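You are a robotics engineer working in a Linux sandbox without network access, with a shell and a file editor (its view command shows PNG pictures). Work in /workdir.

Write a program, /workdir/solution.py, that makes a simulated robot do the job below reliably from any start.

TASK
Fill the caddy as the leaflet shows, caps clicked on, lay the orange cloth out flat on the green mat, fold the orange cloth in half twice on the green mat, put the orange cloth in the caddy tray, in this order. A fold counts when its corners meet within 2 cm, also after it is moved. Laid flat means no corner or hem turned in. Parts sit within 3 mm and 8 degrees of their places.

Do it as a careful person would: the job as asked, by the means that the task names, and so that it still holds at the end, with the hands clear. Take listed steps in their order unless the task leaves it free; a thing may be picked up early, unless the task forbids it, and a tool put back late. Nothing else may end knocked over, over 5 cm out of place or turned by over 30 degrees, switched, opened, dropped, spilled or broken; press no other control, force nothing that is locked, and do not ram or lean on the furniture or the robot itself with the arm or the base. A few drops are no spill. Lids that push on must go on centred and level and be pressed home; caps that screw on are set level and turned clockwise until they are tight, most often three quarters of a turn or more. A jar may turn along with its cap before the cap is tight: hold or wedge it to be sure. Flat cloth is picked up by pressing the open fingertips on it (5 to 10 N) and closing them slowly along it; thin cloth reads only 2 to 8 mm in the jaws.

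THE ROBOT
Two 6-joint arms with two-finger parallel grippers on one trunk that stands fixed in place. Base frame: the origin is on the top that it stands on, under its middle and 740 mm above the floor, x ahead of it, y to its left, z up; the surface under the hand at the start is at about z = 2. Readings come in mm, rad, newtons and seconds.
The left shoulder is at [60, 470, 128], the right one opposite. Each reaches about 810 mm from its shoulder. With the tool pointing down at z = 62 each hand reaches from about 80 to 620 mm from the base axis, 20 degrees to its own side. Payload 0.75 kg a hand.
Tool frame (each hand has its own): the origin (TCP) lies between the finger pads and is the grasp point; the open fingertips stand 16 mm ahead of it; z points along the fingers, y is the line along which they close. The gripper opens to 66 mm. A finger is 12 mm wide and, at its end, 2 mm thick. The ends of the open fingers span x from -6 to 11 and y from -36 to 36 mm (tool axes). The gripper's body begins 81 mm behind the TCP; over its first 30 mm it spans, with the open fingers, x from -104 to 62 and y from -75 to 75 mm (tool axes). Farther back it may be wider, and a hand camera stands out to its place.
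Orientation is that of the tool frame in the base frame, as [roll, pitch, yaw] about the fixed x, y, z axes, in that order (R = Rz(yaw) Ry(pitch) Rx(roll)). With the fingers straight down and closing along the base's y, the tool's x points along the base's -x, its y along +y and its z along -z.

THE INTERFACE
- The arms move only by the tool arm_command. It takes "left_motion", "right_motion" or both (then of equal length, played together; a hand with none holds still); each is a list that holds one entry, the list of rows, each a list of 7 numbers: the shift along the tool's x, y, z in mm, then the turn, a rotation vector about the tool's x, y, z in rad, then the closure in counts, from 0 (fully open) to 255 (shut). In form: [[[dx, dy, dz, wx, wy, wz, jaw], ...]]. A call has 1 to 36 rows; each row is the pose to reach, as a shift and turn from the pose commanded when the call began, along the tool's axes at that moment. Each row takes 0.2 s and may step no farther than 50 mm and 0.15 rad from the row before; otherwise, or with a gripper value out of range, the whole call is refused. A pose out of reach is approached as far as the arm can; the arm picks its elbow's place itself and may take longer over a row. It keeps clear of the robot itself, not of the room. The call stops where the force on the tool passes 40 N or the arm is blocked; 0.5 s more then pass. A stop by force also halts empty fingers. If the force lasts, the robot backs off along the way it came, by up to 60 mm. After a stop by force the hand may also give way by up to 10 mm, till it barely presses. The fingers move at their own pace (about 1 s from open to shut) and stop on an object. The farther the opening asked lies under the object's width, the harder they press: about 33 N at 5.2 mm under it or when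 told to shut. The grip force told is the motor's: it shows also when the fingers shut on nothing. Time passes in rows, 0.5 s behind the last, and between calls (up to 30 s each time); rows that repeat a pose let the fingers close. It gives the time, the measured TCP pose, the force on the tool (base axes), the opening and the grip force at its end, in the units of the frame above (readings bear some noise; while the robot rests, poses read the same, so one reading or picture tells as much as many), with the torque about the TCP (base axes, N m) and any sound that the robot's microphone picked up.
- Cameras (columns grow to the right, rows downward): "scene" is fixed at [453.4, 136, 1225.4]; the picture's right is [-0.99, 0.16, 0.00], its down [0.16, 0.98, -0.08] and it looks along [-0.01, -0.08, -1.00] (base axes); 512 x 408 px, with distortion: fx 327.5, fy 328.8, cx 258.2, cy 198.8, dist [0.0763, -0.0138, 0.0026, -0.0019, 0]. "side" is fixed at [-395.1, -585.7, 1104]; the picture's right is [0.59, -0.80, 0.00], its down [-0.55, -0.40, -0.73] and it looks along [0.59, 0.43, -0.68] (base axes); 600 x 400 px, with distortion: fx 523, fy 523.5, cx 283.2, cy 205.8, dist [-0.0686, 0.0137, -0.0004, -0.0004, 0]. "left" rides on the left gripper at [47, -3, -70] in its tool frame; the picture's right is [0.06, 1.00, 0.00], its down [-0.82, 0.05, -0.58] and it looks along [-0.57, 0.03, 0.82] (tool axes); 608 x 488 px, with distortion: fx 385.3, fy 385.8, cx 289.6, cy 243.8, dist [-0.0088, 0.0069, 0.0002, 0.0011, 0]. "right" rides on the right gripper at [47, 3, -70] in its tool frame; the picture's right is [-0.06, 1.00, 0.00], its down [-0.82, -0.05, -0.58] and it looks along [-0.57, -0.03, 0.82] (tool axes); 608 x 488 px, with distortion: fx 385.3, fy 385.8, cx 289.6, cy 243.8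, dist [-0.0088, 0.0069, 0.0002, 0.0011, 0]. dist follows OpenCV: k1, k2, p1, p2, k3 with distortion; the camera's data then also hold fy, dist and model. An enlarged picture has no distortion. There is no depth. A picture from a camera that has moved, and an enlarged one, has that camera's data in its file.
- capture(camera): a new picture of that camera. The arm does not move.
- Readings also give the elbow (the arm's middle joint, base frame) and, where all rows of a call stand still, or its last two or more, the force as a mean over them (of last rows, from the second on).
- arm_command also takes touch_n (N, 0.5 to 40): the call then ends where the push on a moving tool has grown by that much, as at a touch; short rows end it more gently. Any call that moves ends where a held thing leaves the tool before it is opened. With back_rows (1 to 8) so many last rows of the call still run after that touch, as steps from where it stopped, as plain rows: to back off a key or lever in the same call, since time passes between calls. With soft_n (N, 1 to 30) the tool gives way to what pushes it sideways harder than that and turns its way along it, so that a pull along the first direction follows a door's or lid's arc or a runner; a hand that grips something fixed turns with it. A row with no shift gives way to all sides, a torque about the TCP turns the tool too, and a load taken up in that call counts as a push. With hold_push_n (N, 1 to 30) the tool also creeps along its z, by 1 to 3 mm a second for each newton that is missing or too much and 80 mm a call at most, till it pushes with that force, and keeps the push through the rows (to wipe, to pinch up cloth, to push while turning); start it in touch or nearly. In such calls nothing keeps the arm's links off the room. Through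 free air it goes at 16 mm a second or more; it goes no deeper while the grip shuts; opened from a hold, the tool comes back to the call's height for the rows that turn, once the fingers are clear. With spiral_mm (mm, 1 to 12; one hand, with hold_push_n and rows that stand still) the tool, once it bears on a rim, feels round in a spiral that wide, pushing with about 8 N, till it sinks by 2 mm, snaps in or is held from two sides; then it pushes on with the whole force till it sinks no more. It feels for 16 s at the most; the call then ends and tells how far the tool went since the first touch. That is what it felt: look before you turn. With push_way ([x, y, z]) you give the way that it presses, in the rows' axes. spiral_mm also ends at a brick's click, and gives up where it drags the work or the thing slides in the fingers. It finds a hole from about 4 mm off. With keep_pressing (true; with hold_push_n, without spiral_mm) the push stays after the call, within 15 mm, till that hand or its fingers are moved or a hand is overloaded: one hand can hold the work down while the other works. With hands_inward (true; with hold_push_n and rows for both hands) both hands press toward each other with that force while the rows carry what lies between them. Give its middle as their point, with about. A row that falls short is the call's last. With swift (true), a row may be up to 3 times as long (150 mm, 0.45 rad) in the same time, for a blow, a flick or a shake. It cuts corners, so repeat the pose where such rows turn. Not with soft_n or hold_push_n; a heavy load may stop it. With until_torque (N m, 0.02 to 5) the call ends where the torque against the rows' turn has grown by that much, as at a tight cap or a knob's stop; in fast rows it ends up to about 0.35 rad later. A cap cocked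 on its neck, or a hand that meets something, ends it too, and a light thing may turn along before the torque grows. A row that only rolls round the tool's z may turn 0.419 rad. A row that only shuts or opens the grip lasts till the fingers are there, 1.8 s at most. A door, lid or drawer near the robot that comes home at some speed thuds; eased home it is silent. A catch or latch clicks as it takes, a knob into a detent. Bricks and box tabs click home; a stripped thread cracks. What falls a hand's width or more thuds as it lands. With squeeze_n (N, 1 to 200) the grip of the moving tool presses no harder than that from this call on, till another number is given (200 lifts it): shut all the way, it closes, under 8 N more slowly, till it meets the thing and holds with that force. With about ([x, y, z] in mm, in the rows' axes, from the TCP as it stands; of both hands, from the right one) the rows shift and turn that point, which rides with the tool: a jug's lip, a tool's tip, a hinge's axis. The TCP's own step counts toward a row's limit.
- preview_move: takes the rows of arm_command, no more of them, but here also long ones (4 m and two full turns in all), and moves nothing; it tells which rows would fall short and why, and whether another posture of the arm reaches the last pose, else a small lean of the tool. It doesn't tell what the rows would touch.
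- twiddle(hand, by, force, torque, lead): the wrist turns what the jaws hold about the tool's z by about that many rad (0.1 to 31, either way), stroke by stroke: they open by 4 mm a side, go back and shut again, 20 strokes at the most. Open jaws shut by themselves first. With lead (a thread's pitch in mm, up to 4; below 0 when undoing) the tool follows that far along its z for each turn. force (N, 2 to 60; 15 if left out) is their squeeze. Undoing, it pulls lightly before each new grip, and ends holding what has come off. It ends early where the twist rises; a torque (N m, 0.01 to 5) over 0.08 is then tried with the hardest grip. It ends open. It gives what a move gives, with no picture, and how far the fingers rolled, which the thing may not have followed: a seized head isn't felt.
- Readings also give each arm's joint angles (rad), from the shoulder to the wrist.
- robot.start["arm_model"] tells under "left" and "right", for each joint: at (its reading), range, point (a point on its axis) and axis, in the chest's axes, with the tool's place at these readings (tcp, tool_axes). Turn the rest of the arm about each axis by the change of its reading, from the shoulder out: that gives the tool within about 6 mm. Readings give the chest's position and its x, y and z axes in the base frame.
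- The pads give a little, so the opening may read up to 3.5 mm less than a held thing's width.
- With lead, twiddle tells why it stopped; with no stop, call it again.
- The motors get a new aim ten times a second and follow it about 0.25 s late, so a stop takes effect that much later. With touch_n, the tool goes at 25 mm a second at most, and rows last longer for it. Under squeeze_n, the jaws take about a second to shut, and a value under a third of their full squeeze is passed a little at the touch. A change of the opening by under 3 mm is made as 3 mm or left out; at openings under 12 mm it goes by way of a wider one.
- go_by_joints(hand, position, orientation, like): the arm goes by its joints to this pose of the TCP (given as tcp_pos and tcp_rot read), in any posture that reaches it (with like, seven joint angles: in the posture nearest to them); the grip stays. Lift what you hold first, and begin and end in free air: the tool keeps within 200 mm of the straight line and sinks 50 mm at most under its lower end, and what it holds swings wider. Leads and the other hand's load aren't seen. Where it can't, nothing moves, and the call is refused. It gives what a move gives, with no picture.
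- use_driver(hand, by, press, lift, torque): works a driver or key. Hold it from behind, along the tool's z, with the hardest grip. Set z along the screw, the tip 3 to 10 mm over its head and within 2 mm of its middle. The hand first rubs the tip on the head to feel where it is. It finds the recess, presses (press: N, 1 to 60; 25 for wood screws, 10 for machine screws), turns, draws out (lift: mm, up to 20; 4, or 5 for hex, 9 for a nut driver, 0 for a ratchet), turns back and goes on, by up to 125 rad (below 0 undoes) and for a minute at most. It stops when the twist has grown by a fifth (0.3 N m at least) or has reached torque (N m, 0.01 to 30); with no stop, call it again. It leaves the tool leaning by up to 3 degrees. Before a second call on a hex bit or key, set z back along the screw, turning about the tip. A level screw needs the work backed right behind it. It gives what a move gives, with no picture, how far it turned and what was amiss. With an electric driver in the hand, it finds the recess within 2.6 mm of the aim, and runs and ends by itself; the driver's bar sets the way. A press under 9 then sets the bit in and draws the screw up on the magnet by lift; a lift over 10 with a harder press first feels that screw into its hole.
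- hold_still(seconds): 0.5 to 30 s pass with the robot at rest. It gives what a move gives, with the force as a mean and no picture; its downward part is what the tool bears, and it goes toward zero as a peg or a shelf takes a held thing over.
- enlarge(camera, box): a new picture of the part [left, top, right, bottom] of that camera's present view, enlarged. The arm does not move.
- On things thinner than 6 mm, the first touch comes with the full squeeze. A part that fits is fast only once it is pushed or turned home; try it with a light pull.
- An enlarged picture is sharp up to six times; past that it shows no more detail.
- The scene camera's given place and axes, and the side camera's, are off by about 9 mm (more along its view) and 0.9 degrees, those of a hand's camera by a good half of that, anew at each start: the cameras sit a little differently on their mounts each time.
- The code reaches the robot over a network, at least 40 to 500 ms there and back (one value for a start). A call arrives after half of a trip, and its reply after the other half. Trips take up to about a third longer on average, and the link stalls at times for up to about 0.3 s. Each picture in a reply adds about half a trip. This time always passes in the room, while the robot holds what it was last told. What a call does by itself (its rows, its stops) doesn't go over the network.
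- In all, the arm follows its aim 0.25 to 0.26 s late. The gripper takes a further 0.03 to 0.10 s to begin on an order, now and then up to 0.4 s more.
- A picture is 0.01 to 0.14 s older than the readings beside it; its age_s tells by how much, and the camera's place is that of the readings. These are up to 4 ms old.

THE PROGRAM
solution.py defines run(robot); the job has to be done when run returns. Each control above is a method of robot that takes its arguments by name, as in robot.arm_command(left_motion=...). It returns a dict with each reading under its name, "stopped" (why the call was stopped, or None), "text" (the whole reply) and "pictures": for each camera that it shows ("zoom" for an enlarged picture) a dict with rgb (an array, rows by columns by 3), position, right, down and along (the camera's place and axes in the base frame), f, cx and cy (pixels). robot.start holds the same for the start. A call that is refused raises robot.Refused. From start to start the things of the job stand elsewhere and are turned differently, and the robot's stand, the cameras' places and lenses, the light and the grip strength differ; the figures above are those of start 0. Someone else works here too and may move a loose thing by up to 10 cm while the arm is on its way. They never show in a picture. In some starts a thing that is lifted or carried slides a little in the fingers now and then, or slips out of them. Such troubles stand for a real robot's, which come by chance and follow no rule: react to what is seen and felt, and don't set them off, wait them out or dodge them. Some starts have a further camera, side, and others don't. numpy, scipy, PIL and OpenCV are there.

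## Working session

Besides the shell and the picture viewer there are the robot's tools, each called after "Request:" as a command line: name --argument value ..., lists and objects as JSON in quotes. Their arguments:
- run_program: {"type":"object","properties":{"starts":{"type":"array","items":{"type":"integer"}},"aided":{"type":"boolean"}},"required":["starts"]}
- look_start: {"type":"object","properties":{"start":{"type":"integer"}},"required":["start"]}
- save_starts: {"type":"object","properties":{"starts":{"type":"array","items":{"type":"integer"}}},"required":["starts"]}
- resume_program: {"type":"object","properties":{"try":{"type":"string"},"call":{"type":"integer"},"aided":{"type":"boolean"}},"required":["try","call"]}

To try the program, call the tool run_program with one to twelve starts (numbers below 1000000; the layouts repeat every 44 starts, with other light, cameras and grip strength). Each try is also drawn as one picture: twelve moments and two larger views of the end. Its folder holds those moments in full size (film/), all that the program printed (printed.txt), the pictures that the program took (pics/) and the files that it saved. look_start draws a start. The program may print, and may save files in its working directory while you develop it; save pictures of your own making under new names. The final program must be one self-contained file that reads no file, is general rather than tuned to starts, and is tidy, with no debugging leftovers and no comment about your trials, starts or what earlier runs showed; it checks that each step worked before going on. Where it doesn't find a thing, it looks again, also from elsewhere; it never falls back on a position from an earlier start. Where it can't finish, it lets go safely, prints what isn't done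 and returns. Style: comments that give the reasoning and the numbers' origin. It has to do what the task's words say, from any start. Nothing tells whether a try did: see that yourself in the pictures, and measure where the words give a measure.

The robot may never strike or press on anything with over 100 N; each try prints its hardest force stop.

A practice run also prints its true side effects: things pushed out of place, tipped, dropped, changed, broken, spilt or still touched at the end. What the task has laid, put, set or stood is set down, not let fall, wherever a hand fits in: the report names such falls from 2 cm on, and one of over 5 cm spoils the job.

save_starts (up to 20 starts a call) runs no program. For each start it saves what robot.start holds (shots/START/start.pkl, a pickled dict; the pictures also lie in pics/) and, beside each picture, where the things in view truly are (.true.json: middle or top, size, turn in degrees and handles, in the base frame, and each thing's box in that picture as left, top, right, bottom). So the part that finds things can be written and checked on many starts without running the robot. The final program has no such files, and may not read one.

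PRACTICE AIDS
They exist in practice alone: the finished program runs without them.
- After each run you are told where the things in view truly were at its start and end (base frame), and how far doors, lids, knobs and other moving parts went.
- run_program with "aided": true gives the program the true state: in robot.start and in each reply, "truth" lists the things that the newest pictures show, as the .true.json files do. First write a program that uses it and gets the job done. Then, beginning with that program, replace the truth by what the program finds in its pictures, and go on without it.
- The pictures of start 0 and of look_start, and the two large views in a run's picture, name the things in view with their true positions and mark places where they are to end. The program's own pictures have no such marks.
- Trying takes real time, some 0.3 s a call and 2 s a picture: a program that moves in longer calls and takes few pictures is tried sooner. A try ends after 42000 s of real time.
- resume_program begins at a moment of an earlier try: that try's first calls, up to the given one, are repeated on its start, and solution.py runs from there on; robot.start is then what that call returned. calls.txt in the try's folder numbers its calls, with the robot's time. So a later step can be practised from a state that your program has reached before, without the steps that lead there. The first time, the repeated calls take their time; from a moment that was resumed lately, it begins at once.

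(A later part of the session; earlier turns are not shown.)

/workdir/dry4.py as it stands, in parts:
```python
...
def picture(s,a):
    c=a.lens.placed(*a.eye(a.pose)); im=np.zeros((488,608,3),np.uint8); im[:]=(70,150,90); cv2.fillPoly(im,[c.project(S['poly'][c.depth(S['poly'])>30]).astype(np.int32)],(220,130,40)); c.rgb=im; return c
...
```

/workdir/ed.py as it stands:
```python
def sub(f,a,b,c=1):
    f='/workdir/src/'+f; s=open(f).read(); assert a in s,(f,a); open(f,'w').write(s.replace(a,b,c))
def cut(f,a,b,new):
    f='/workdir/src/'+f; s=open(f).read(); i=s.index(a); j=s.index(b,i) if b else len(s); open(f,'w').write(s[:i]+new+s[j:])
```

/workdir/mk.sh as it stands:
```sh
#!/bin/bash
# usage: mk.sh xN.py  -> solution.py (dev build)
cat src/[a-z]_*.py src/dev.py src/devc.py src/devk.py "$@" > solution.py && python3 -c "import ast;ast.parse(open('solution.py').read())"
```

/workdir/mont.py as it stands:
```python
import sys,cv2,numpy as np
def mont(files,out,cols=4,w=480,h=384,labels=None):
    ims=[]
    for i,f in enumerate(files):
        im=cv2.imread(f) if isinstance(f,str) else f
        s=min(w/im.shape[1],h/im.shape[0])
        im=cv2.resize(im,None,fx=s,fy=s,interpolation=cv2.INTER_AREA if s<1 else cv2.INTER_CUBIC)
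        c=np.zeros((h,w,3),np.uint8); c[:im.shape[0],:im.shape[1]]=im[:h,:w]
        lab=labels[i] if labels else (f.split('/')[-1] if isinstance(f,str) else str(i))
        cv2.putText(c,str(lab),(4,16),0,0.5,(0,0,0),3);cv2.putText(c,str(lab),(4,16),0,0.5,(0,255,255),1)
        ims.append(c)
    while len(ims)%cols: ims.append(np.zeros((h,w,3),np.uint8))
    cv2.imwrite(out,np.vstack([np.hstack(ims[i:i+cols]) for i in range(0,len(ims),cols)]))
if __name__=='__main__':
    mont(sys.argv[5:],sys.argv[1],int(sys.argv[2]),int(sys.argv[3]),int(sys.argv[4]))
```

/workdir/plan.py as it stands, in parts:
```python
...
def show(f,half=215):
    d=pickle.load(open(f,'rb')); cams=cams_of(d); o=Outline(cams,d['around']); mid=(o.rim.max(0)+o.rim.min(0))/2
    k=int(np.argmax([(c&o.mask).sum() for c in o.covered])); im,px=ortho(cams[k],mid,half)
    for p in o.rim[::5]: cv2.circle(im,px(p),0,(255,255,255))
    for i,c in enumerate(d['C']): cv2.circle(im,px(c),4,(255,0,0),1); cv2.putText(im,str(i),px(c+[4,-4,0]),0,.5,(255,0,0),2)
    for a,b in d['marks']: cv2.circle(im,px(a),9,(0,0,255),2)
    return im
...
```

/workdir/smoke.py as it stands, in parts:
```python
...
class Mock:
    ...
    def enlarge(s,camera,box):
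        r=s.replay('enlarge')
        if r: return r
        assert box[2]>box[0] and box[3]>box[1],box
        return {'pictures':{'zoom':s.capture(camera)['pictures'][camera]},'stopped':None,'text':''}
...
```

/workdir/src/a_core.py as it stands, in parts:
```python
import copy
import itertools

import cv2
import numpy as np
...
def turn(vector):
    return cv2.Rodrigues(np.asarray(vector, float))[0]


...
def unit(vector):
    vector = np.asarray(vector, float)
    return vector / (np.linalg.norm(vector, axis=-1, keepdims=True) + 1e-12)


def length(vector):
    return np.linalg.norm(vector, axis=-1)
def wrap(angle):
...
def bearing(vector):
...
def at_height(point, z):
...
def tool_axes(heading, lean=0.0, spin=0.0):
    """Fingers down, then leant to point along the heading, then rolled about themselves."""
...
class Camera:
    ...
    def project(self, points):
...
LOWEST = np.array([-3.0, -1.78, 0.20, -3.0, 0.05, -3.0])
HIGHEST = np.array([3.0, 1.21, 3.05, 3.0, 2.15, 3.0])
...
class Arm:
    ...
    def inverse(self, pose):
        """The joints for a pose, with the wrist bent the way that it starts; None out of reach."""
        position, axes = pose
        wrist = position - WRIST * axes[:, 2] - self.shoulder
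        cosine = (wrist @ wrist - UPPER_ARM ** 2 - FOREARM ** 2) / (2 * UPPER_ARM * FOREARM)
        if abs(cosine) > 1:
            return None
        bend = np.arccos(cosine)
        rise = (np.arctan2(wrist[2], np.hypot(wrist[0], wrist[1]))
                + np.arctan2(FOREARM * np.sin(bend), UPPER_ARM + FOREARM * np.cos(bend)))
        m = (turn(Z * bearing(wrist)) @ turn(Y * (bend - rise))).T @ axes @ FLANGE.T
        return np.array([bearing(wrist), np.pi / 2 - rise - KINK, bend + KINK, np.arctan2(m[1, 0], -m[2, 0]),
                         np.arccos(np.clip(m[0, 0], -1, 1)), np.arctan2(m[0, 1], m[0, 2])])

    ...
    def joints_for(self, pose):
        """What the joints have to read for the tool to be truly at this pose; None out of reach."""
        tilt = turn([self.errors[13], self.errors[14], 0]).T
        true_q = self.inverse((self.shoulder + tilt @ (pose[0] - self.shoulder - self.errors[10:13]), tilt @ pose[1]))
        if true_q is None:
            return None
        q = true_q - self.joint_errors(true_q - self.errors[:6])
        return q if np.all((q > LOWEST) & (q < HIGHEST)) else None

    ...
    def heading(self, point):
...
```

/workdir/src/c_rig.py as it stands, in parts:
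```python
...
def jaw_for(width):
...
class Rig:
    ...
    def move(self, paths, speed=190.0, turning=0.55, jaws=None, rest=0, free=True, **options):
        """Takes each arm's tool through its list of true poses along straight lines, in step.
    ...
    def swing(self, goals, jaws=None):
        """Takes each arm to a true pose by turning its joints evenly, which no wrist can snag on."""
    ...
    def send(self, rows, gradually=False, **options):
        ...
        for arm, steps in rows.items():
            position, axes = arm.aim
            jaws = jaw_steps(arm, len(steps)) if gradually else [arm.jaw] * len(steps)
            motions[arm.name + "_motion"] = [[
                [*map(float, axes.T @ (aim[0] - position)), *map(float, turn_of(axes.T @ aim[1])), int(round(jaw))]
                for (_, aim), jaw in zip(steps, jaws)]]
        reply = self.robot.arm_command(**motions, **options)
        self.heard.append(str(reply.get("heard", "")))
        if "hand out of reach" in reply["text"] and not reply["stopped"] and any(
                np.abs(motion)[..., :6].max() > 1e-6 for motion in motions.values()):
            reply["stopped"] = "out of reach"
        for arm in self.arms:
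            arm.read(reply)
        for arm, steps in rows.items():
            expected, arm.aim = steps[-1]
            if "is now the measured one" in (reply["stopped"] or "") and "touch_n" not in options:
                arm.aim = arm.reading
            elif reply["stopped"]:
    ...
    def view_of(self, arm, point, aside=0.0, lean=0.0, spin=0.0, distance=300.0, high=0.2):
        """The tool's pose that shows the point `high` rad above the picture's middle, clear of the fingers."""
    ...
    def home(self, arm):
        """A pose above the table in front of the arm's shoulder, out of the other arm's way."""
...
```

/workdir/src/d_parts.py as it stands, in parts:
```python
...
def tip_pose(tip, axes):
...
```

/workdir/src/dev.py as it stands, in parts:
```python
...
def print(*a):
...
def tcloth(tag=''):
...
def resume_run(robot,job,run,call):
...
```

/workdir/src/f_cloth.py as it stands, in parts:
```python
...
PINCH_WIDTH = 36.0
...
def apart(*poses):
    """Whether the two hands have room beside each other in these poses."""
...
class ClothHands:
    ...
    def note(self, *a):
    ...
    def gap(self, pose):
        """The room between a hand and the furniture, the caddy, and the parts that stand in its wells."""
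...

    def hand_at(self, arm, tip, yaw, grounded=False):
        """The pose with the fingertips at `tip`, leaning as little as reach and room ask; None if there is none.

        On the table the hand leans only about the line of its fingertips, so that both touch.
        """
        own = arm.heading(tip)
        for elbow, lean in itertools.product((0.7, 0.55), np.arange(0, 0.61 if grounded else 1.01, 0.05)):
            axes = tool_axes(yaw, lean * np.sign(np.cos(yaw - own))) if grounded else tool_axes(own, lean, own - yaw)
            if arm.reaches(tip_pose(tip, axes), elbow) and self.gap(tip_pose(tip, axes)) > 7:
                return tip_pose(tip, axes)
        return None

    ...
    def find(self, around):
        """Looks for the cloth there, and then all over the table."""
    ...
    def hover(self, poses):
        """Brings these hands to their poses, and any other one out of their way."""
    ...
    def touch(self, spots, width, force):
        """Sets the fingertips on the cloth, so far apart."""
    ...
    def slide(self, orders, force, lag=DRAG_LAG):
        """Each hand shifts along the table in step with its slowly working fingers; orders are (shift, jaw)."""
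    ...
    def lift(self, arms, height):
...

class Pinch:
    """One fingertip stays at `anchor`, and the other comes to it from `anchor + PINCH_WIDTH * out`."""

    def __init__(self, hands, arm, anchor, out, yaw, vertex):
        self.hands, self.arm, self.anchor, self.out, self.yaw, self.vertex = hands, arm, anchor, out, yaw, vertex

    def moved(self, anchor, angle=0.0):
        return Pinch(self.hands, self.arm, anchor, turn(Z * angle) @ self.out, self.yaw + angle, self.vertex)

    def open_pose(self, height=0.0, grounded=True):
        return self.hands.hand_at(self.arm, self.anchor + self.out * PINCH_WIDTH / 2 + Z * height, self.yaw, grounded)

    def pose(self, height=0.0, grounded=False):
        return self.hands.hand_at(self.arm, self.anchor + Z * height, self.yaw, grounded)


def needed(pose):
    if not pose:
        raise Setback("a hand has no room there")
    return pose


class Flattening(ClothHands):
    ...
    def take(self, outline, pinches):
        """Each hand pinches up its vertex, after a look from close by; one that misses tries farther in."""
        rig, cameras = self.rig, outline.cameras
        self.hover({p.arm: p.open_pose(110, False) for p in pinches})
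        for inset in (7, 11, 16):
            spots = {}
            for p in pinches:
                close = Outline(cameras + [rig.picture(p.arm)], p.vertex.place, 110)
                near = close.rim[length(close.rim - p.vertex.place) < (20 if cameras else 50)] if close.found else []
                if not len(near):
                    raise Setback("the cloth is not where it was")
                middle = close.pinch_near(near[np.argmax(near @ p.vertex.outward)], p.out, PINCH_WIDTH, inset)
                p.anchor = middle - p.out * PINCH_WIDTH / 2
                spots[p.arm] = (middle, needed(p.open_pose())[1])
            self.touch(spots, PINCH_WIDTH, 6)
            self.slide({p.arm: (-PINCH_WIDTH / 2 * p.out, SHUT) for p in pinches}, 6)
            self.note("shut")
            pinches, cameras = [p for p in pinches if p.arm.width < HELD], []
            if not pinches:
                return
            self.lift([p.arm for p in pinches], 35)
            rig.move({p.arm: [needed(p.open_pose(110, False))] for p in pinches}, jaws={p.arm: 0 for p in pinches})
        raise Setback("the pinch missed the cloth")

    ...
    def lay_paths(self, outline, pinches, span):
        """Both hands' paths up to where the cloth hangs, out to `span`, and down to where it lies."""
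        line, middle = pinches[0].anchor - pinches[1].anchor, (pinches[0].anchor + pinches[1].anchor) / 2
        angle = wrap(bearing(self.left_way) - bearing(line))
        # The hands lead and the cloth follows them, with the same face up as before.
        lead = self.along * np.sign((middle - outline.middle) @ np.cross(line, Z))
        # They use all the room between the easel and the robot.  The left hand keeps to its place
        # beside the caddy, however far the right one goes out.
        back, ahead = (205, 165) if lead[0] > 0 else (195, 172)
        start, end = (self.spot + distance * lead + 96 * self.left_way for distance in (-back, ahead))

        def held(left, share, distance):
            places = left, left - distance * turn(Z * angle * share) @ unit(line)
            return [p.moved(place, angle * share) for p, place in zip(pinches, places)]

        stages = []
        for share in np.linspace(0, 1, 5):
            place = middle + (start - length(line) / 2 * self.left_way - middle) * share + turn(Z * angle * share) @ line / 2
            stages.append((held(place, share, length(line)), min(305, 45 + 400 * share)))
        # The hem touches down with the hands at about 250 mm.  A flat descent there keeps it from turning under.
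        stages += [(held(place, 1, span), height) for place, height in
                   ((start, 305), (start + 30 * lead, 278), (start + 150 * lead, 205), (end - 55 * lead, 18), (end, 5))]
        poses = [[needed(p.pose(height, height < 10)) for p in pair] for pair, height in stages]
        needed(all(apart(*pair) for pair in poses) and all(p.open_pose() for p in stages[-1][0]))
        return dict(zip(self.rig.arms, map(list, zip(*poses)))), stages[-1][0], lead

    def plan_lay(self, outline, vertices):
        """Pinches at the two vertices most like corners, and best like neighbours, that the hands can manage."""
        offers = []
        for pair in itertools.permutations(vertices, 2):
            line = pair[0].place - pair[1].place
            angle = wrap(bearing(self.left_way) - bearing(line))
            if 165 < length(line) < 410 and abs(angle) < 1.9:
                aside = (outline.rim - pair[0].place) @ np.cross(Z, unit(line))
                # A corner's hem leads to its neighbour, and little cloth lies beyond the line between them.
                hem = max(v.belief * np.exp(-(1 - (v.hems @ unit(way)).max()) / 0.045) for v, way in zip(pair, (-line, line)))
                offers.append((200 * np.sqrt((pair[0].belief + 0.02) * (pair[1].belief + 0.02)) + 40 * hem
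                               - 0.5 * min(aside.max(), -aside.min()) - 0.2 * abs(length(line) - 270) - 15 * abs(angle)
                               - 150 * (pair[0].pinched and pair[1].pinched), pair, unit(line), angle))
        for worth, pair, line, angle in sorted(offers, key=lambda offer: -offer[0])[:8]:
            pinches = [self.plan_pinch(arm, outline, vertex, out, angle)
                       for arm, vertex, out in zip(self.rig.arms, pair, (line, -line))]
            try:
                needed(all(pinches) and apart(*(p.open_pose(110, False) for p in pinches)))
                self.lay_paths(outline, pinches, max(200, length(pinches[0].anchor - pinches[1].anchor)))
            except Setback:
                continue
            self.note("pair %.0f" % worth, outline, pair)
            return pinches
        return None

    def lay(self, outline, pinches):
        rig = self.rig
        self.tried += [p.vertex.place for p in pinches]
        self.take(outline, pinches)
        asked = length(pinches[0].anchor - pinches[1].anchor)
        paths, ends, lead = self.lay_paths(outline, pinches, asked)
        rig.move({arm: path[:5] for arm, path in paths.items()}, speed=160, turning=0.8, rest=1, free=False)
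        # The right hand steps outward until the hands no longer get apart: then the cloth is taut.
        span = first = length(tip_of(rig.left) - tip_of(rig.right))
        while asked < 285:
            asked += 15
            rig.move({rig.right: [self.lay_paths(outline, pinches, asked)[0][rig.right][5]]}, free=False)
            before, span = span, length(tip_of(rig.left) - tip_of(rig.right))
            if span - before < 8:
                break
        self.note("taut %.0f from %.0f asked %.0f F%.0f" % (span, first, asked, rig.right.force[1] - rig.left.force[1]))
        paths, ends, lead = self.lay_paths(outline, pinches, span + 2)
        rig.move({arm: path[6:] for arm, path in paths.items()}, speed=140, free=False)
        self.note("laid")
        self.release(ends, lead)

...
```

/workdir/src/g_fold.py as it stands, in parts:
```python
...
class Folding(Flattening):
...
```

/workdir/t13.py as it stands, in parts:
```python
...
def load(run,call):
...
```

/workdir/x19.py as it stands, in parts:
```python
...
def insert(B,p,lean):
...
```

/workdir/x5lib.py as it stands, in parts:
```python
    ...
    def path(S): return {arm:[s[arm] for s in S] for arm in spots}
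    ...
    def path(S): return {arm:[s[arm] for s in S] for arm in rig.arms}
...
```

```bash
cd /workdir && python3 kl.py 047 19 'square|stroked' | cut -c1-200 | head -24; python3 - <<'E'
import pickle
for s,n in ((4,None),(14,None),(10,None),(38,None),(2,None)):
    L=pickle.load(open(f'/workdir/runs/047_start{s}/log.pkl','rb'))
    for i,d in enumerate(L):
        if 'out of reach' in d.get('text','') or d.get('stopped'):
            t=d['text']; k=max(0,t.find('out of reach')-20)
            print(s,i+1,[round(x) for x in d['left_tcp_pos']],[round(x) for x in d['right_tcp_pos']],len(d['kw'].get('left_motion',[[]])[0]),t[k:k+230].replace('\n',' '))
E
SKIP=1 COLS=6 W=300 python3 plan.py 047 2 4 14 38
```

```text
19 
  #38 square 0.163 sides [ 27. 161.  72. 172.] flaws [1.9 8.  2.5 4.3] off 273 hidden 0 [66.0, 66.0] [[337,-425,1],[419,-465,1],[363,-462,21],[372,-309,1]] 0.257.0
  #67 square 0.447 sides [ 48. 265. 175. 325.] flaws [0.4 0.9 1.4 4.7] off 128 hidden 0 [66.0, 66.0] [[256,-251,13],[356,-96,3],[372,82,4],[420,-184,3]] 0.4828.0
  #90 square 0.962 sides [265. 272. 271. 255.] flaws [1.4 3.2 0.9 4.4] off 48 hidden 0 [66.0, 66.0] [[268,-207,3],[277,51,3],[530,79,3],[543,-195,3]] 0.9810.0
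  #99 stroked [[-43.0, 33.0], [-48.0, 12.0]] [11.8, 12.4] [[220,-189,3],[239,78,2],[491,94,3],[497,-180,3]] 0.999.0
  #108 square 0.982 sides [258. 269. 274. 276.] flaws [1.1 0.9 0.4 4. ] off 16 hidden 0 [66.0, 65.8] [[219,-187,3],[236,77,3],[491,93,3],[497,-180,3]] 1.08.0
  #119 stroked [[39.0, -9.0], [33.0, -16.0]] [13.7, 13.7] [[249,-194,3],[268,69,3],[529,77,3],[527,-192,3]] 0.9910.0
  #126 square 0.983 sides [259. 268. 273. 273.] flaws [2.1 1.9 0.5 4.4] off 44 hidden 0 [66.0, 66.0] [[249,-194,3],[269,68,3],[529,77,3],[526,-193,3]] 1.08.0
  #135 stroked [[-44.0, 3.0], [-29.0, -1.0]] [13.7, 14.4] [[223,-194,3],[227,73,2],[489,94,3],[501,-180,3]] 1.010.0
  #144 square 0.993 sides [262. 269. 275. 273.] flaws [1.  0.9 0.4 4.2] off 16 hidden 0 [66.0, 65.7] [[221,-193,3],[226,73,3],[488,94,3],[499,-180,3]] 1.08.0
  #155 stroked [[42.0, -9.0], [30.0, -16.0]] [14.2, 13.7] [[248,-197,3],[264,67,3],[527,75,2],[527,-193,3]] 0.9912.0
  #162 square 0.987 sides [272. 266. 273. 262.] flaws [1.8 1.8 0.4 4.7] off 30 hidden 0 [65.7, 66.0] [[248,-197,3],[264,67,3],[527,75,3],[526,-195,3]] 0.999.0
  #192 square 0.947 sides [270. 257. 265. 236.] flaws [4.6 0.8 0.9 1.8] off 66 hidden 0 [66.0, 66.0] [[189,26,1],[438,46,3],[434,-214,3],[166,-198,1]] 0.9618.0
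  #202 stroked [[50.0, 38.0], [66.0, 19.0]] [13.3, 14.2] [[226,42,3],[480,76,2],[501,-191,2],[226,-196,3]] 0.9915.0
  #208 square 0.975 sides [273. 262. 275. 246.] flaws [4.6 0.3 0.3 1.1] off 33 hidden 0 [66.0, 66.0] [[226,42,3],[479,75,3],[502,-189,3],[226,-196,3]] 0.9815.0
  #217 stroked [[-32.0, 33.0], [-40.0, 2.0]] [13.9, 14.2] [[215,57,2],[460,68,3],[466,-197,3],[189,-189,3]] 0.9815.0
  #226 square 0.971 sides [268. 258. 273. 254.] flaws [4.8 0.7 0.9 1.8] off 35 hidden 0 [66.0, 65.5] [[208,58,3],[459,67,3],[465,-198,3],[188,-186,1]] 0.9816.0
  #236 stroked [[28.0, 19.0], [35.0, 1.0]] [13.9, 13.7] [[222,57,3],[479,78,2],[497,-191,2],[219,-188,3]] 1.014.0
  #242 square 0.982 sides [261. 275. 272. 252.] flaws [4.4 0.8 0.9 0.9] off 20 hidden 0 [65.7, 65.8] [[222,57,3],[478,76,3],[497,-189,3],[220,-188,3]] 1.014.0
  #251 stroked [[-34.0, 18.0], [-38.0, -7.0]] [13.7, 14.2] [[207,64,2],[451,74,3],[462,-190,3],[186,-187,2]] 0.9913.0
  #260 square 0.973 sides [269. 259. 273. 251.] flaws [4.7 0.5 1.1 1.1] off 37 hidden 0 [66.0, 65.5] [[203,64,3],[450,74,3],[462,-190,3],[186,-182,1]] 0.9914.0
  #284 square 0.956 sides [269. 260. 257. 250.] flaws [4.8 0.7 0.9 1.3] off 53 hidden 0 [66.0, 65.8] [[201,61,2],[449,70,3],[447,-193,3],[190,-187,1]] 0.9713.0
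  #293 stroked [[37.0, 13.0], [53.0, -4.0]] [13.7, 13.2] [[221,72,3],[478,76,2],[501,-190,3],[226,-191,3]] 1.011.0
  #299 square 0.986 sides [256. 275. 270. 261.] flaws [4.2 0.6 1.  2.1] off 20 hidden 0 [66.0, 66.0] [[221,72,3],[478,74,3],[501,-189,3],[226,-191,3]] 0.9911.0
4 110 [396, -88, 9] [502, -225, 20] 6 8, 176.7] left hand out of reach, approached as far as the arm can: row 4 (row 4: joint 2 at its end (1 is at the shoulder); short by 0.0 mm and 0.0 rad) right_tcp_pos: [502.0, -224.7, 19.5] right_tcp_rot: [-3.129, 0.34, -2.353] r
14 161 [394, -122, 21] [502, -230, 25] 6 2, 172.0] left hand out of reach, approached as far as the arm can: row 4 (row 4: joint 2 at its end (1 is at the shoulder); short by 9.0 mm and 0.0 rad) right_tcp_pos: [501.6, -230.3, 25.0] right_tcp_rot: [3.123, 0.45, -2.388] ri
10 232 [296, 399, 281] [344, 66, 23] 0 , 179.8] right hand out of reach, approached as far as the arm can: row 4 (row 4: joint 2 at its end (1 is at the shoulder); short by 1.0 mm and 0.0 rad) right joints allow a turn about the tool's z of: [4.712, -1.222] chest posit
38 337 [518, 5, 24] [519, -227, 20] 6 9, 175.0] left hand out of reach, approached as far as the arm can: row 4 (row 4: joint 2 at its end (1 is at the shoulder); short by 9.0 mm and 0.0 rad) right_tcp_pos: [518.8, -227.3, 19.7] right_tcp_rot: [-3.138, 0.365, 3.068] r
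2 114 [417, -103, 87] [499, -214, 26] 3 time_s: 192.7 left_tcp_pos: [417.3, -102.8, 87.2] left_tcp_rot: [3.079, 0.66, 1.253] left_wrist_force: [-7.1, 7.9, 1.6] left_torque: [-0.04, 0.01, -0.09] left_width: 0.0 left_finger_force: 14.3 left_joint angles: [0.867, 1.124, 0.
2 196 [383, -104, 82] [501, -232, 26] 6 0, 195.9] left hand out of reach, approached as far as the arm can: row 4 (row 4: joint 2 at its end (1 is at the shoulder); short by 4.0 mm and 0.0 rad) right_tcp_pos: [500.8, -232.5, 26.0] right_tcp_rot: [3.107, 0.41, -2.428] ri
2 197 [384, -104, 36] [501, -232, 26] 5 time_s: 336.9 left_tcp_pos: [384.4, -103.8, 36.5] left_tcp_rot: [3.063, 0.647, 0.996] left_wrist_force: [10.7, -12.3, 1.7] left_torque: [0.09, -0.05, 0.07] left_width: 1.8 left_finger_force: 27.2 left_joint angles: [0.89, 1.143, 0
```

View /workdir/v/a.png

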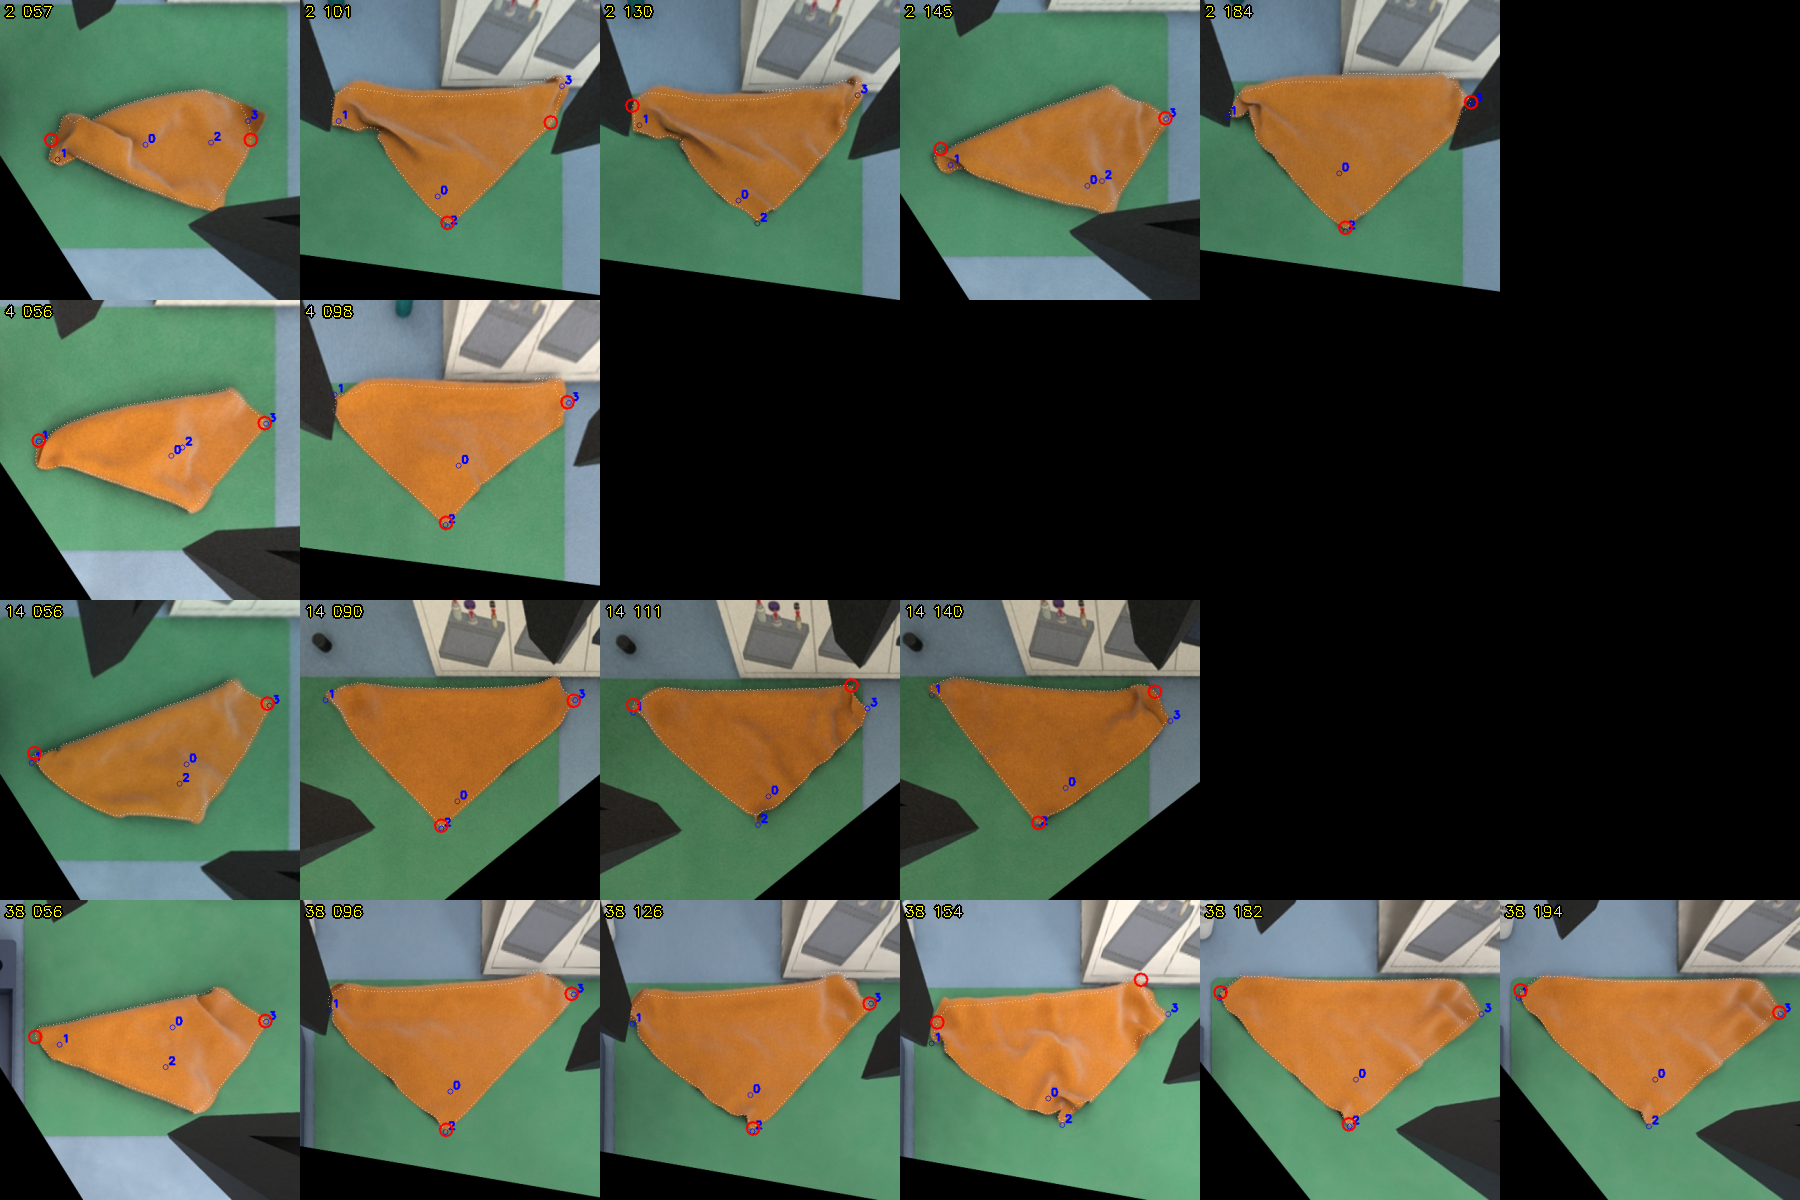

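```bash
cd /workdir && cat cz.py | head -30; ls runs/047_start19/o*.pkl runs/047_start22/o*.pkl | sed 's/.*start//' | tr '\n' ' '; cat > pl2.py <<'E'
# pl2.py RUN start:call,call ... : plan views of chosen outlines -> v/a.png
from plan import *
ims=[];lab=[]
for a in sys.argv[2:]:
    s,cs=a.split(':')
    for c in cs.split(','): ims.append(show(f'runs/{sys.argv[1]}_start{s}/o{int(c):03d}.pkl',int(os.environ.get('HALF',170)))); lab.append(f'{s} {c}')
w=int(os.environ.get('W',340)); mont(ims,'v/a.png',int(os.environ.get('COLS',5)),w,w,lab)
E
python3 pl2.py 047 19:90,108,162,192,242 22:135,164,230,255,325
```

```text
# cz.py run_start:call:corner ... : close crops of a corner in all cameras of a saved outline -> v/a.png
from plan import *
ims=[];lab=[]
for a in sys.argv[1:]:
    r,n,k=a.split(':'); d=pickle.load(open(f'runs/{r}/o{int(n):03d}.pkl','rb')); c=d['C'][int(k)]
    best=max(cams_of(d),key=lambda cam:orange(ortho(cam,c,50,1.)[0][...,::-1].copy()).sum())
    im,px=ortho(best,c,60,.5); cv2.circle(im,px(c),3,(255,0,0),1); ims.append(im); lab.append(a[9:]+' z%d'%c[2])
mont(ims,'v/a.png',6,240,240,lab)
19/o038.pkl 19/o067.pkl 19/o090.pkl 19/o108.pkl 19/o126.pkl 19/o144.pkl 19/o162.pkl 19/o192.pkl 19/o208.pkl 19/o226.pkl 19/o242.pkl 19/o260.pkl 19/o284.pkl 19/o299.pkl 19/o317.pkl 19/o333.pkl 19/o351.pkl 19/o377.pkl 19/o393.pkl 19/o411.pkl 19/o427.pkl 19/o445.pkl 19/o470.pkl 19/o486.pkl 22/o038.pkl 22/o057.pkl 22/o087.pkl 22/o105.pkl 22/o135.pkl 22/o164.pkl 22/o179.pkl 22/o197.pkl 22/o213.pkl 22/o230.pkl 22/o255.pkl 22/o273.pkl 22/o291.pkl 22/o309.pkl 22/o325.pkl 22/o351.pkl 22/o367.pkl 22/o382.pkl 22/o399.pkl 22/o417.pkl 22/o436.pkl 22/o479.pkl 22/o503.pkl 22/o542.pkl 
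```

View /workdir/v/a.png

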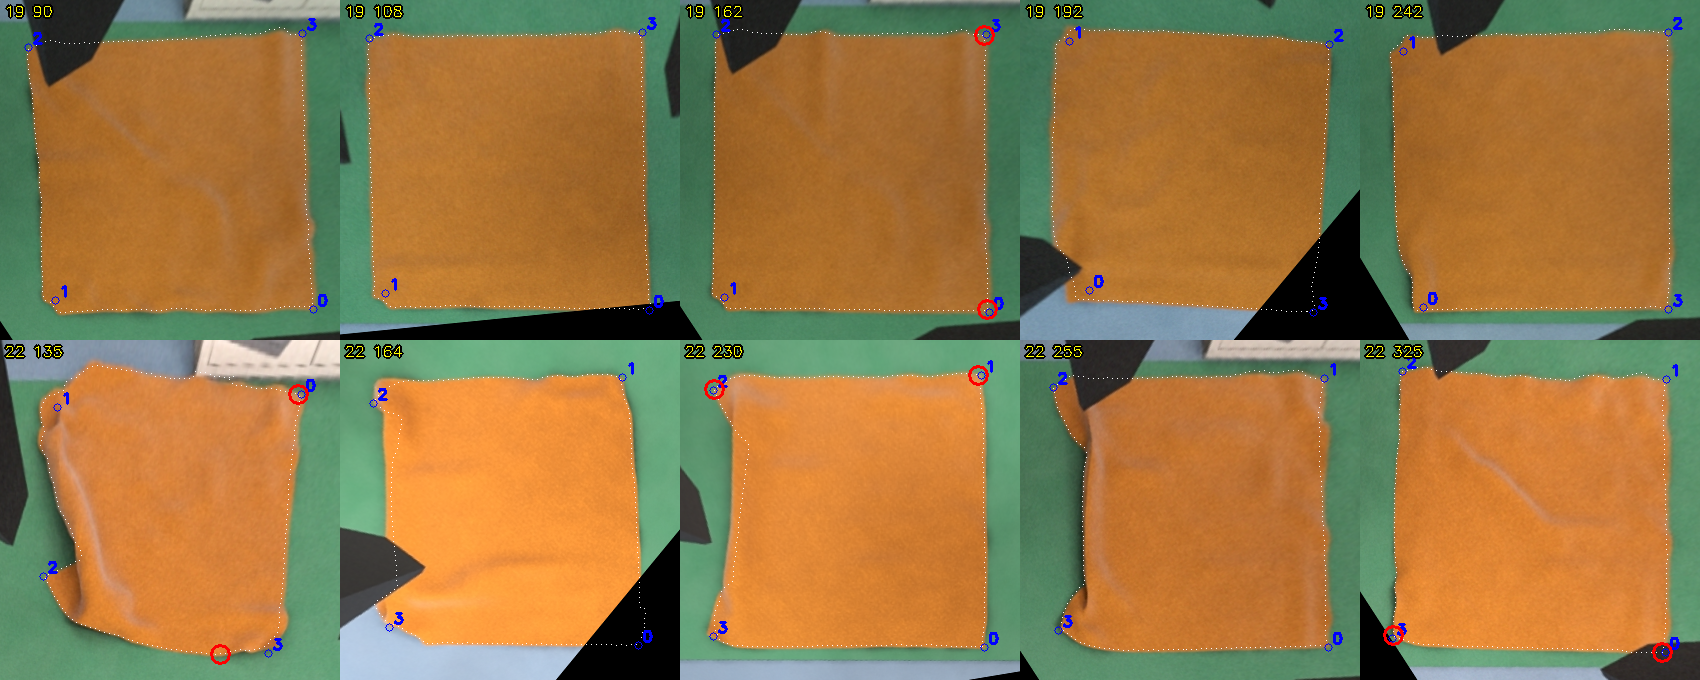

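```bash
cd /workdir && cat x32.py; grep -n "joints_for\|rows_for" src/*.py | cut -c1-150; python3 - <<'E'
import pickle,re,collections
import glob
c=collections.Counter()
for f in glob.glob('/workdir/runs/04[0-7]_*/log.pkl')+glob.glob('/workdir/runs/03[5-9]_*/log.pkl'):
    for d in pickle.load(open(f,'rb')):
        t=d.get('text','')
        for m in re.findall(r'hand out of reach[^\n]*',t): c[re.sub(r'[\d.]+','N',m)[:230]]+=1
for k,v in c.most_common(8): print(v,k)
E
```

```text
STATES=[('042_start4',170,104),('013_start4',104),('013_start2',108),('013_start0',90),('036_start14',276),('036_start19',182),('036_start22',274)]
def job(rig):
    r=rig.robot; r.quiet=True; w=Folding(rig); o=w.look(w.spot); w.note('flat',o)
    if o.area>40000:
        o=w.fold_first(o); w.is_folded(o,(276,138))
        w.fold_second(o)
    o=w.look(w.middle+69*X); w.is_folded(o,138)
    w.carry(o); o=w.look(rig.caddy.world(TRAY_MIDDLE)); w.is_folded(o,138)
def run(robot):
    now=robot.hold_still(seconds=0.5)
    def t(s):
        d=[d for d in pickle.load(open(f'/workdir/runs/{s[0]}/log.pkl','rb'))[:s[1]-(s[2] if len(s)>2 else 0)] if 'time_s' in d][-1]
        return abs(d['time_s']-now['time_s'])/100+sum(np.abs(np.subtract(d[k],now[k])).sum() for k in ('left_joint angles','right_joint angles'))
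    resume_run(robot,job,*min(STATES,key=t)[:2])
src/a_core.py:229:    def joints_for(self, pose):
src/a_core.py:240:        q = self.joints_for(pose)
src/c_rig.py:34:    def rows_for(self, arm, poses):
src/c_rig.py:36:        plan = [arm.joints_for(pose) for pose in poses]
src/c_rig.py:55:        plans = {arm: self.rows_for(arm, poses[arm] + poses[arm][-1:] * rest) for arm in paths}
src/c_rig.py:62:        ends = {arm: self.rows_for(arm, [pose])[0] for arm, pose in goals.items()}
src/c_rig.py:157:        q, above = self.rows_for(arm, [pose, raised(pose, 20)])
src/c_rig.py:168:        change = self.rows_for(arm, [raised(arm.pose, -depth)])[0] - arm.q
src/e_caddy.py:74:                q = pose and self.arm.joints_for(pose)
src/e_caddy.py:98:        poses = [arm.truly(q) for q in np.linspace(arm.q, rig.rows_for(arm, [pose])[0], 9)]
src/g_fold.py:48:            plan = self.rig.rows_for(arm, [between(arm.target or arm.pose, pose, share) for share in np.linspace(0.2, 1, 6)])
5 hand out of reach, approached as far as the arm can: row N (row N: joint N at its end (N is at the shoulder); short by N mm and N rad)
2 hand out of reach, approached as far as the arm can: row N (row N: the arm would meet the other arm; short by N mm and N rad)
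```

```bash
cd /workdir && python3 - <<'E'
import sys; sys.path.insert(0,'/workdir')
from ed import *
sub('a_core.py','import itertools\n','import itertools\nimport re\n')
sub('a_core.py','''    def joints_for(self, pose):
        """What the joints have to read for the tool to be truly at this pose; None out of reach."""''','''    def joints_for(self, pose, slack=0.0):
        """What the joints have to read for the tool to be truly at this pose; None out of reach.

        A joint that would pass its end by less than `slack` stays at that end.
        """''')
sub('a_core.py','''        return q if np.all((q > LOWEST) & (q < HIGHEST)) else None''','''        return np.clip(q, LOWEST, HIGHEST) if np.all((q > LOWEST - slack) & (q < HIGHEST + slack)) else None''')
sub('a_core.py','''        if abs(cosine) > 1:
            return None
        bend = np.arccos(cosine)''','''        if abs(cosine) > 1.04:
            return None
        bend = np.arccos(np.clip(cosine, -1, 1))''')
sub('c_rig.py','plan = [arm.joints_for(pose) for pose in poses]','plan = [arm.joints_for(pose, 0.08) for pose in poses]')
sub('c_rig.py','''        if "hand out of reach" in reply["text"] and not reply["stopped"] and any(
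                np.abs(motion)[..., :6].max() > 1e-6 for motion in motions.values()):''','''        shortfalls = [float(mm) + 100 * float(rad) for mm, rad in re.findall(r"short by ([\\d.]+) mm and ([\\d.]+) rad", reply["text"])]
        if max(shortfalls, default=0) > 15 and not reply["stopped"] and any(
                np.abs(motion)[..., :6].max() > 1e-6 for motion in motions.values()):''')
sub('f_cloth.py','''    def hand_at(self, arm, tip, yaw, grounded=False):''','''    def hand_at(self, arm, tip, yaw, grounded=False, planning=False):''')
sub('f_cloth.py','''so that both touch.
        """
        own = arm.heading(tip)
        for elbow, lean in itertools.product((0.7, 0.55), np''','''so that both touch.
        Plans leave some reach in hand for what a closer look may change.
        """
        own = arm.heading(tip)
        for elbow, lean in itertools.product((0.72, 0.55)[:2 - planning], np''')
sub('f_cloth.py','''self.gap(tip_pose(tip, axes)) > 7:
                return tip_pose''','''self.gap(tip_pose(tip, axes)) > (8 if elbow > 0.7 else 3):
                return tip_pose''')
cut('f_cloth.py','class Pinch:','def needed','''class Pinch:
    """One fingertip stays at `anchor`, and the other comes to it from `anchor + PINCH_WIDTH * out`."""

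    def __init__(self, hands, arm, anchor, out, yaw, vertex):
        self.hands, self.arm, self.anchor, self.out, self.yaw, self.vertex = hands, arm, anchor, out, yaw, vertex
        self.planned_only = True

    def moved(self, anchor, angle=0.0):
        other = copy.copy(self)
        other.anchor, other.out, other.yaw = anchor, turn(Z * angle) @ self.out, self.yaw + angle
        return other

    def open_pose(self, height=0.0, grounded=True):
        tip = self.anchor + self.out * PINCH_WIDTH / 2 + Z * height
        return self.hands.hand_at(self.arm, tip, self.yaw, grounded, self.planned_only)

    def pose(self, height=0.0, grounded=False):
        return self.hands.hand_at(self.arm, self.anchor + Z * height, self.yaw, grounded, self.planned_only)


''')
sub('f_cloth.py','''                p.anchor = middle - p.out * PINCH_WIDTH / 2
''','''                p.anchor, p.planned_only = middle - p.out * PINCH_WIDTH / 2, False
''')
cut('f_cloth.py','''        back, ahead = (205, 165)''','''        def held(left''','''        back, ahead = (205, 165) if lead[0] > 0 else (195, 172)
        start = self.spot - back * lead + 96 * self.left_way
        # Held by opposite corners, the cloth hangs as a triangle three quarters as long.
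        scale = 0.75 if span > 250 else 1.0
        end = start + scale * (back + ahead) * lead

''')
cut('f_cloth.py','''        stages += [(held(place, 1, span), height) for''','''        return dict(zip(self.rig.arms''','''        stages += [(held(place, 1, span), height) for place, height in
                   ((start, 305), (start + 30 * scale * lead, 278 * scale), (start + 150 * scale * lead, 205 * scale), (end - 55 * lead, 18), (end, 5))]
        poses = [[needed(p.pose(height, height < 10)) for p in pair] for pair, height in stages]
        if pinches[0].planned_only:
            needed(all(apart(*pair) for pair in poses) and all(p.open_pose() for p in stages[-1][0]))
''')
sub('f_cloth.py','''                needed(all(pinches) and apart(*(p.open_pose(110, False) for p in pinches)))''','''                needed(all(pinches) and all(apart(*poses) for poses in itertools.product(
                    *((p.open_pose(), p.pose(0, True), p.open_pose(110, False)) for p in pinches))))''')
sub('f_cloth.py','''        paths, ends, lead = self.lay_paths(outline, pinches, asked)
        rig.move({arm: path[:5]''','''        paths, ends, lead = self.lay_paths(outline, pinches, max(200, asked))
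        rig.move({arm: path[:5]''')
sub('f_cloth.py','if 165 < length(line) < 410','if 175 < length(line) < 410')
E
cat > x33.py <<'E'
def peek(w,arm,c,tag):
    rig=w.rig; out=unit(at_height(c-w.spot,0))
    for h,lean in ((bearing(-out),0.5),):
        axes=tool_axes(arm.heading(c),0.35,0); pose=rig.view_of(arm,c,0,0.5,0,150,0.1)
        rig.swing({arm:pose},jaws={arm:0}); cam=rig.picture(arm); u=cam.project(c); 
        rig.robot.enlarge(camera=arm.name,box=[int(u[0]-125),int(u[1]-100),int(u[0]+125),int(u[1]+100)])
    w.note(tag)
def wipe(w,arm,a,b,force,width=10,yaw=None):
    yaw=bearing(b-a) if yaw is None else yaw; own=arm.heading(a); yaw=own+wrap(2*(yaw-own))/2
    axes=w.hand_at(arm,a,yaw,True)[1]; w.rig.move({arm:[tip_pose(a+50*Z,axes)]},jaws={arm:jaw_for(width)}); w.touch({arm:(a,axes)},width,force); w.slide({arm:(b-a,arm.jaw)},force); w.note('wiped'); w.lift([arm],60)
def job(rig):
    r=rig.robot; r.quiet=True; w=Folding(rig); L=rig.left; w.hover({L:rig.home(L)})
    C=tcloth(); c=at_height(C[1],3); e=at_height(C[0]+C[2]-C[3],3); out=unit(at_height(e-C.mean(0),0)); peek(w,L,c,'before')
    wipe(w,L,e-24*out,e-52*out,4); peek(w,L,c,'in')
    c=at_height(tcloth()[1],3); wipe(w,L,c-14*out,e-10*out,4); peek(w,L,c,'out')
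def run(robot): resume_run(robot,job,'047_start19',144)
E
./mk.sh x33.py && python3 dry4.py 2>&1 | cut -c1-220 | head -30;  python3 dry4.py rims 2>&1 | cut -c1-200 > /tmp/rims.txt; grep -c trail /tmp/rims.txt; grep -B1 -E "WARN|HANDS|TROUBLE|Error" /tmp/rims.txt | head -30
```

```text
-40 0 0
-40 18 0.12
  HANDS fold1 8
-40 -18 -0.12
-90 0 0
-90 18 0.12
  WARN stroke1 left [477.  81.  49.] elbow 1.21 pitch 0.95 step 0.07 gap 2
  WARN stroke1 left [477.  81.  41.] elbow 1.26 pitch 0.89 step 0.02 gap -0
  WARN stroked [[52 left [477.  81.  45.] elbow 1.08 pitch 0.94 step 0.07 gap -0
  HANDS fold1 8
-90 -18 -0.12
-140 0 0
-140 18 0.12
  TROUBLE stroke1 stroke1 a hand has no room there [36, 43, 2161, 1974] 
  WARN fold1 left [239. -98.  48.] elbow 0.46 pitch 1.54 step 0.17 gap 147
  WARN fold1 left [239. -98.  22.] elbow 0.50 pitch 1.52 step 0.04 gap 130
-140 -18 -0.12
  WARN stroke1 left [473.  24.  49.] elbow 0.48 pitch 1.40 step 0.19 gap 19
17
013:5/o114 61 trail 
  TROUBLE go shut the right hand cannot reach [331.  66.  26.] [36, 50, 2059, 694, 677] 
```

Request:
resume_program --try "047_start19" --call 144 --aided true

```text
start 19: the program ran to its end; ended at 253 s after 28 calls; force stops 0; side effects: none; picture: runs/048_start19/film.png
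truly, at the start (base frame, mm): screen spray middle [699.0, 282.0, 45.0], turned 176.0 degrees; putty pot middle [658.0, 363.0, 22.0], turned -29.0 degrees; red dust brush middle [547.0, 263.0, 39.0], turned -75.0 degrees; yellow swab tube middle [508.0, 252.0, 35.0], turned -173.0 degrees; teal spray cap middle [502.0, 379.0, 13.0], turned 120.0 degrees; purple pot cap middle [485.0, 478.0, 5.0], turned -19.0 degrees; black tube cap middle [686.0, 82.0, 7.0], turned 86.0 degrees; orange cloth middle [356.0, -383.0, 25.0], its own corners [[330.0, -424.0, 1.0], [412.0, -464.0, 1.0], [356.0, -461.0, 21.0], [365.0, -308.0, 1.0]], 20% lying open; green mat top [374.0, -40.0, 2.0], turned -90.0 degrees; caddy tray top [306.0, 280.0, 4.0], turned -90.0 degrees; test charger middle [345.0, 795.0, 19.0], turned -90.0 degrees; yellow mended phone middle [467.0, 755.0, 77.0], turned -90.0 degrees; green mended phone middle [467.0, 675.0, 77.0], turned -90.0 degrees; blue mended phone middle [467.0, 835.0, 77.0], turned -90.0 degrees; charging lead plug middle [282.0, 602.0, 4.0], turned 0.0 degrees; charging lead plug middle [324.0, 602.0, 4.0], turned 0.0 degrees
truly, at the end (base frame, mm): screen spray middle [699.0, 282.0, 45.0], turned 176.0 degrees; putty pot middle [658.0, 363.0, 22.0], turned -29.0 degrees; red dust brush middle [547.0, 263.0, 39.0], turned -75.0 degrees; yellow swab tube middle [508.0, 252.0, 35.0], turned -173.0 degrees; teal spray cap middle [502.0, 379.0, 13.0], turned 120.0 degrees; purple pot cap middle [485.0, 478.0, 5.0], turned -19.0 degrees; black tube cap middle [686.0, 82.0, 7.0], turned 86.0 degrees; orange cloth middle [335.0, -34.0, 3.0], its own corners [[203.0, -180.0, 3.0], [204.0, 85.0, 3.0], [466.0, 109.0, 3.0], [479.0, -164.0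, 3.0]], 100% lying open; green mat top [374.0, -40.0, 2.0], turned -90.0 degrees; caddy tray top [306.0, 280.0, 4.0], turned -90.0 degrees; care caddy middle [337.0, 280.0, 12.0], turned -90.0 degrees; white charging lead middle [225.0, 494.0, 2.0]; white charging lead middle [303.0, 494.0, 2.0]; caddy leaflet middle [647.0, -285.0, 133.0], turned -90.0 degrees; white charging lead middle [381.0, 494.0, 2.0]
```

```bash
cd /workdir; grep -E "^K|Error|Trouble|Setback" runs/048_start19/out.txt | cut -c1-160; ls runs/048_start19/pics | grep png | tail -8; python3 mont.py v/a.png 3 560 448 $(ls runs/048_start19/pics/*zoom*.png)
```

```text
K #149 t=225 w=19 |before | [66.0, 65.7] |[[221, -193, 3], [226, 73, 3], [488, 94, 3], [499, -180, 3]] 1.0 8.0
K #156 t=235 w=60 |wiped | [10.3, 65.7] |[[221, -193, 3], [241, 54, 2], [488, 94, 3], [499, -180, 3]] 0.97 18.0
K #161 t=239 w=81 |in | [65.5, 65.7] |[[221, -193, 3], [233, 63, 3], [488, 94, 3], [499, -180, 3]] 0.99 14.0
K #167 t=248 w=117 |wiped | [10.0, 65.7] |[[211, -180, 3], [212, 85, 2], [475, 107, 3], [488, -166, 3]] 1.0 9.0
K #172 t=252 w=133 |out | [66.0, 65.7] |[[210, -180, 3], [212, 85, 3], [474, 108, 3], [487, -165, 3]] 1.0 8.0
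175_right.png
179_left.png
180_zoom.png
192_left.png
193_zoom.png
204_left.png
205_zoom.png
```

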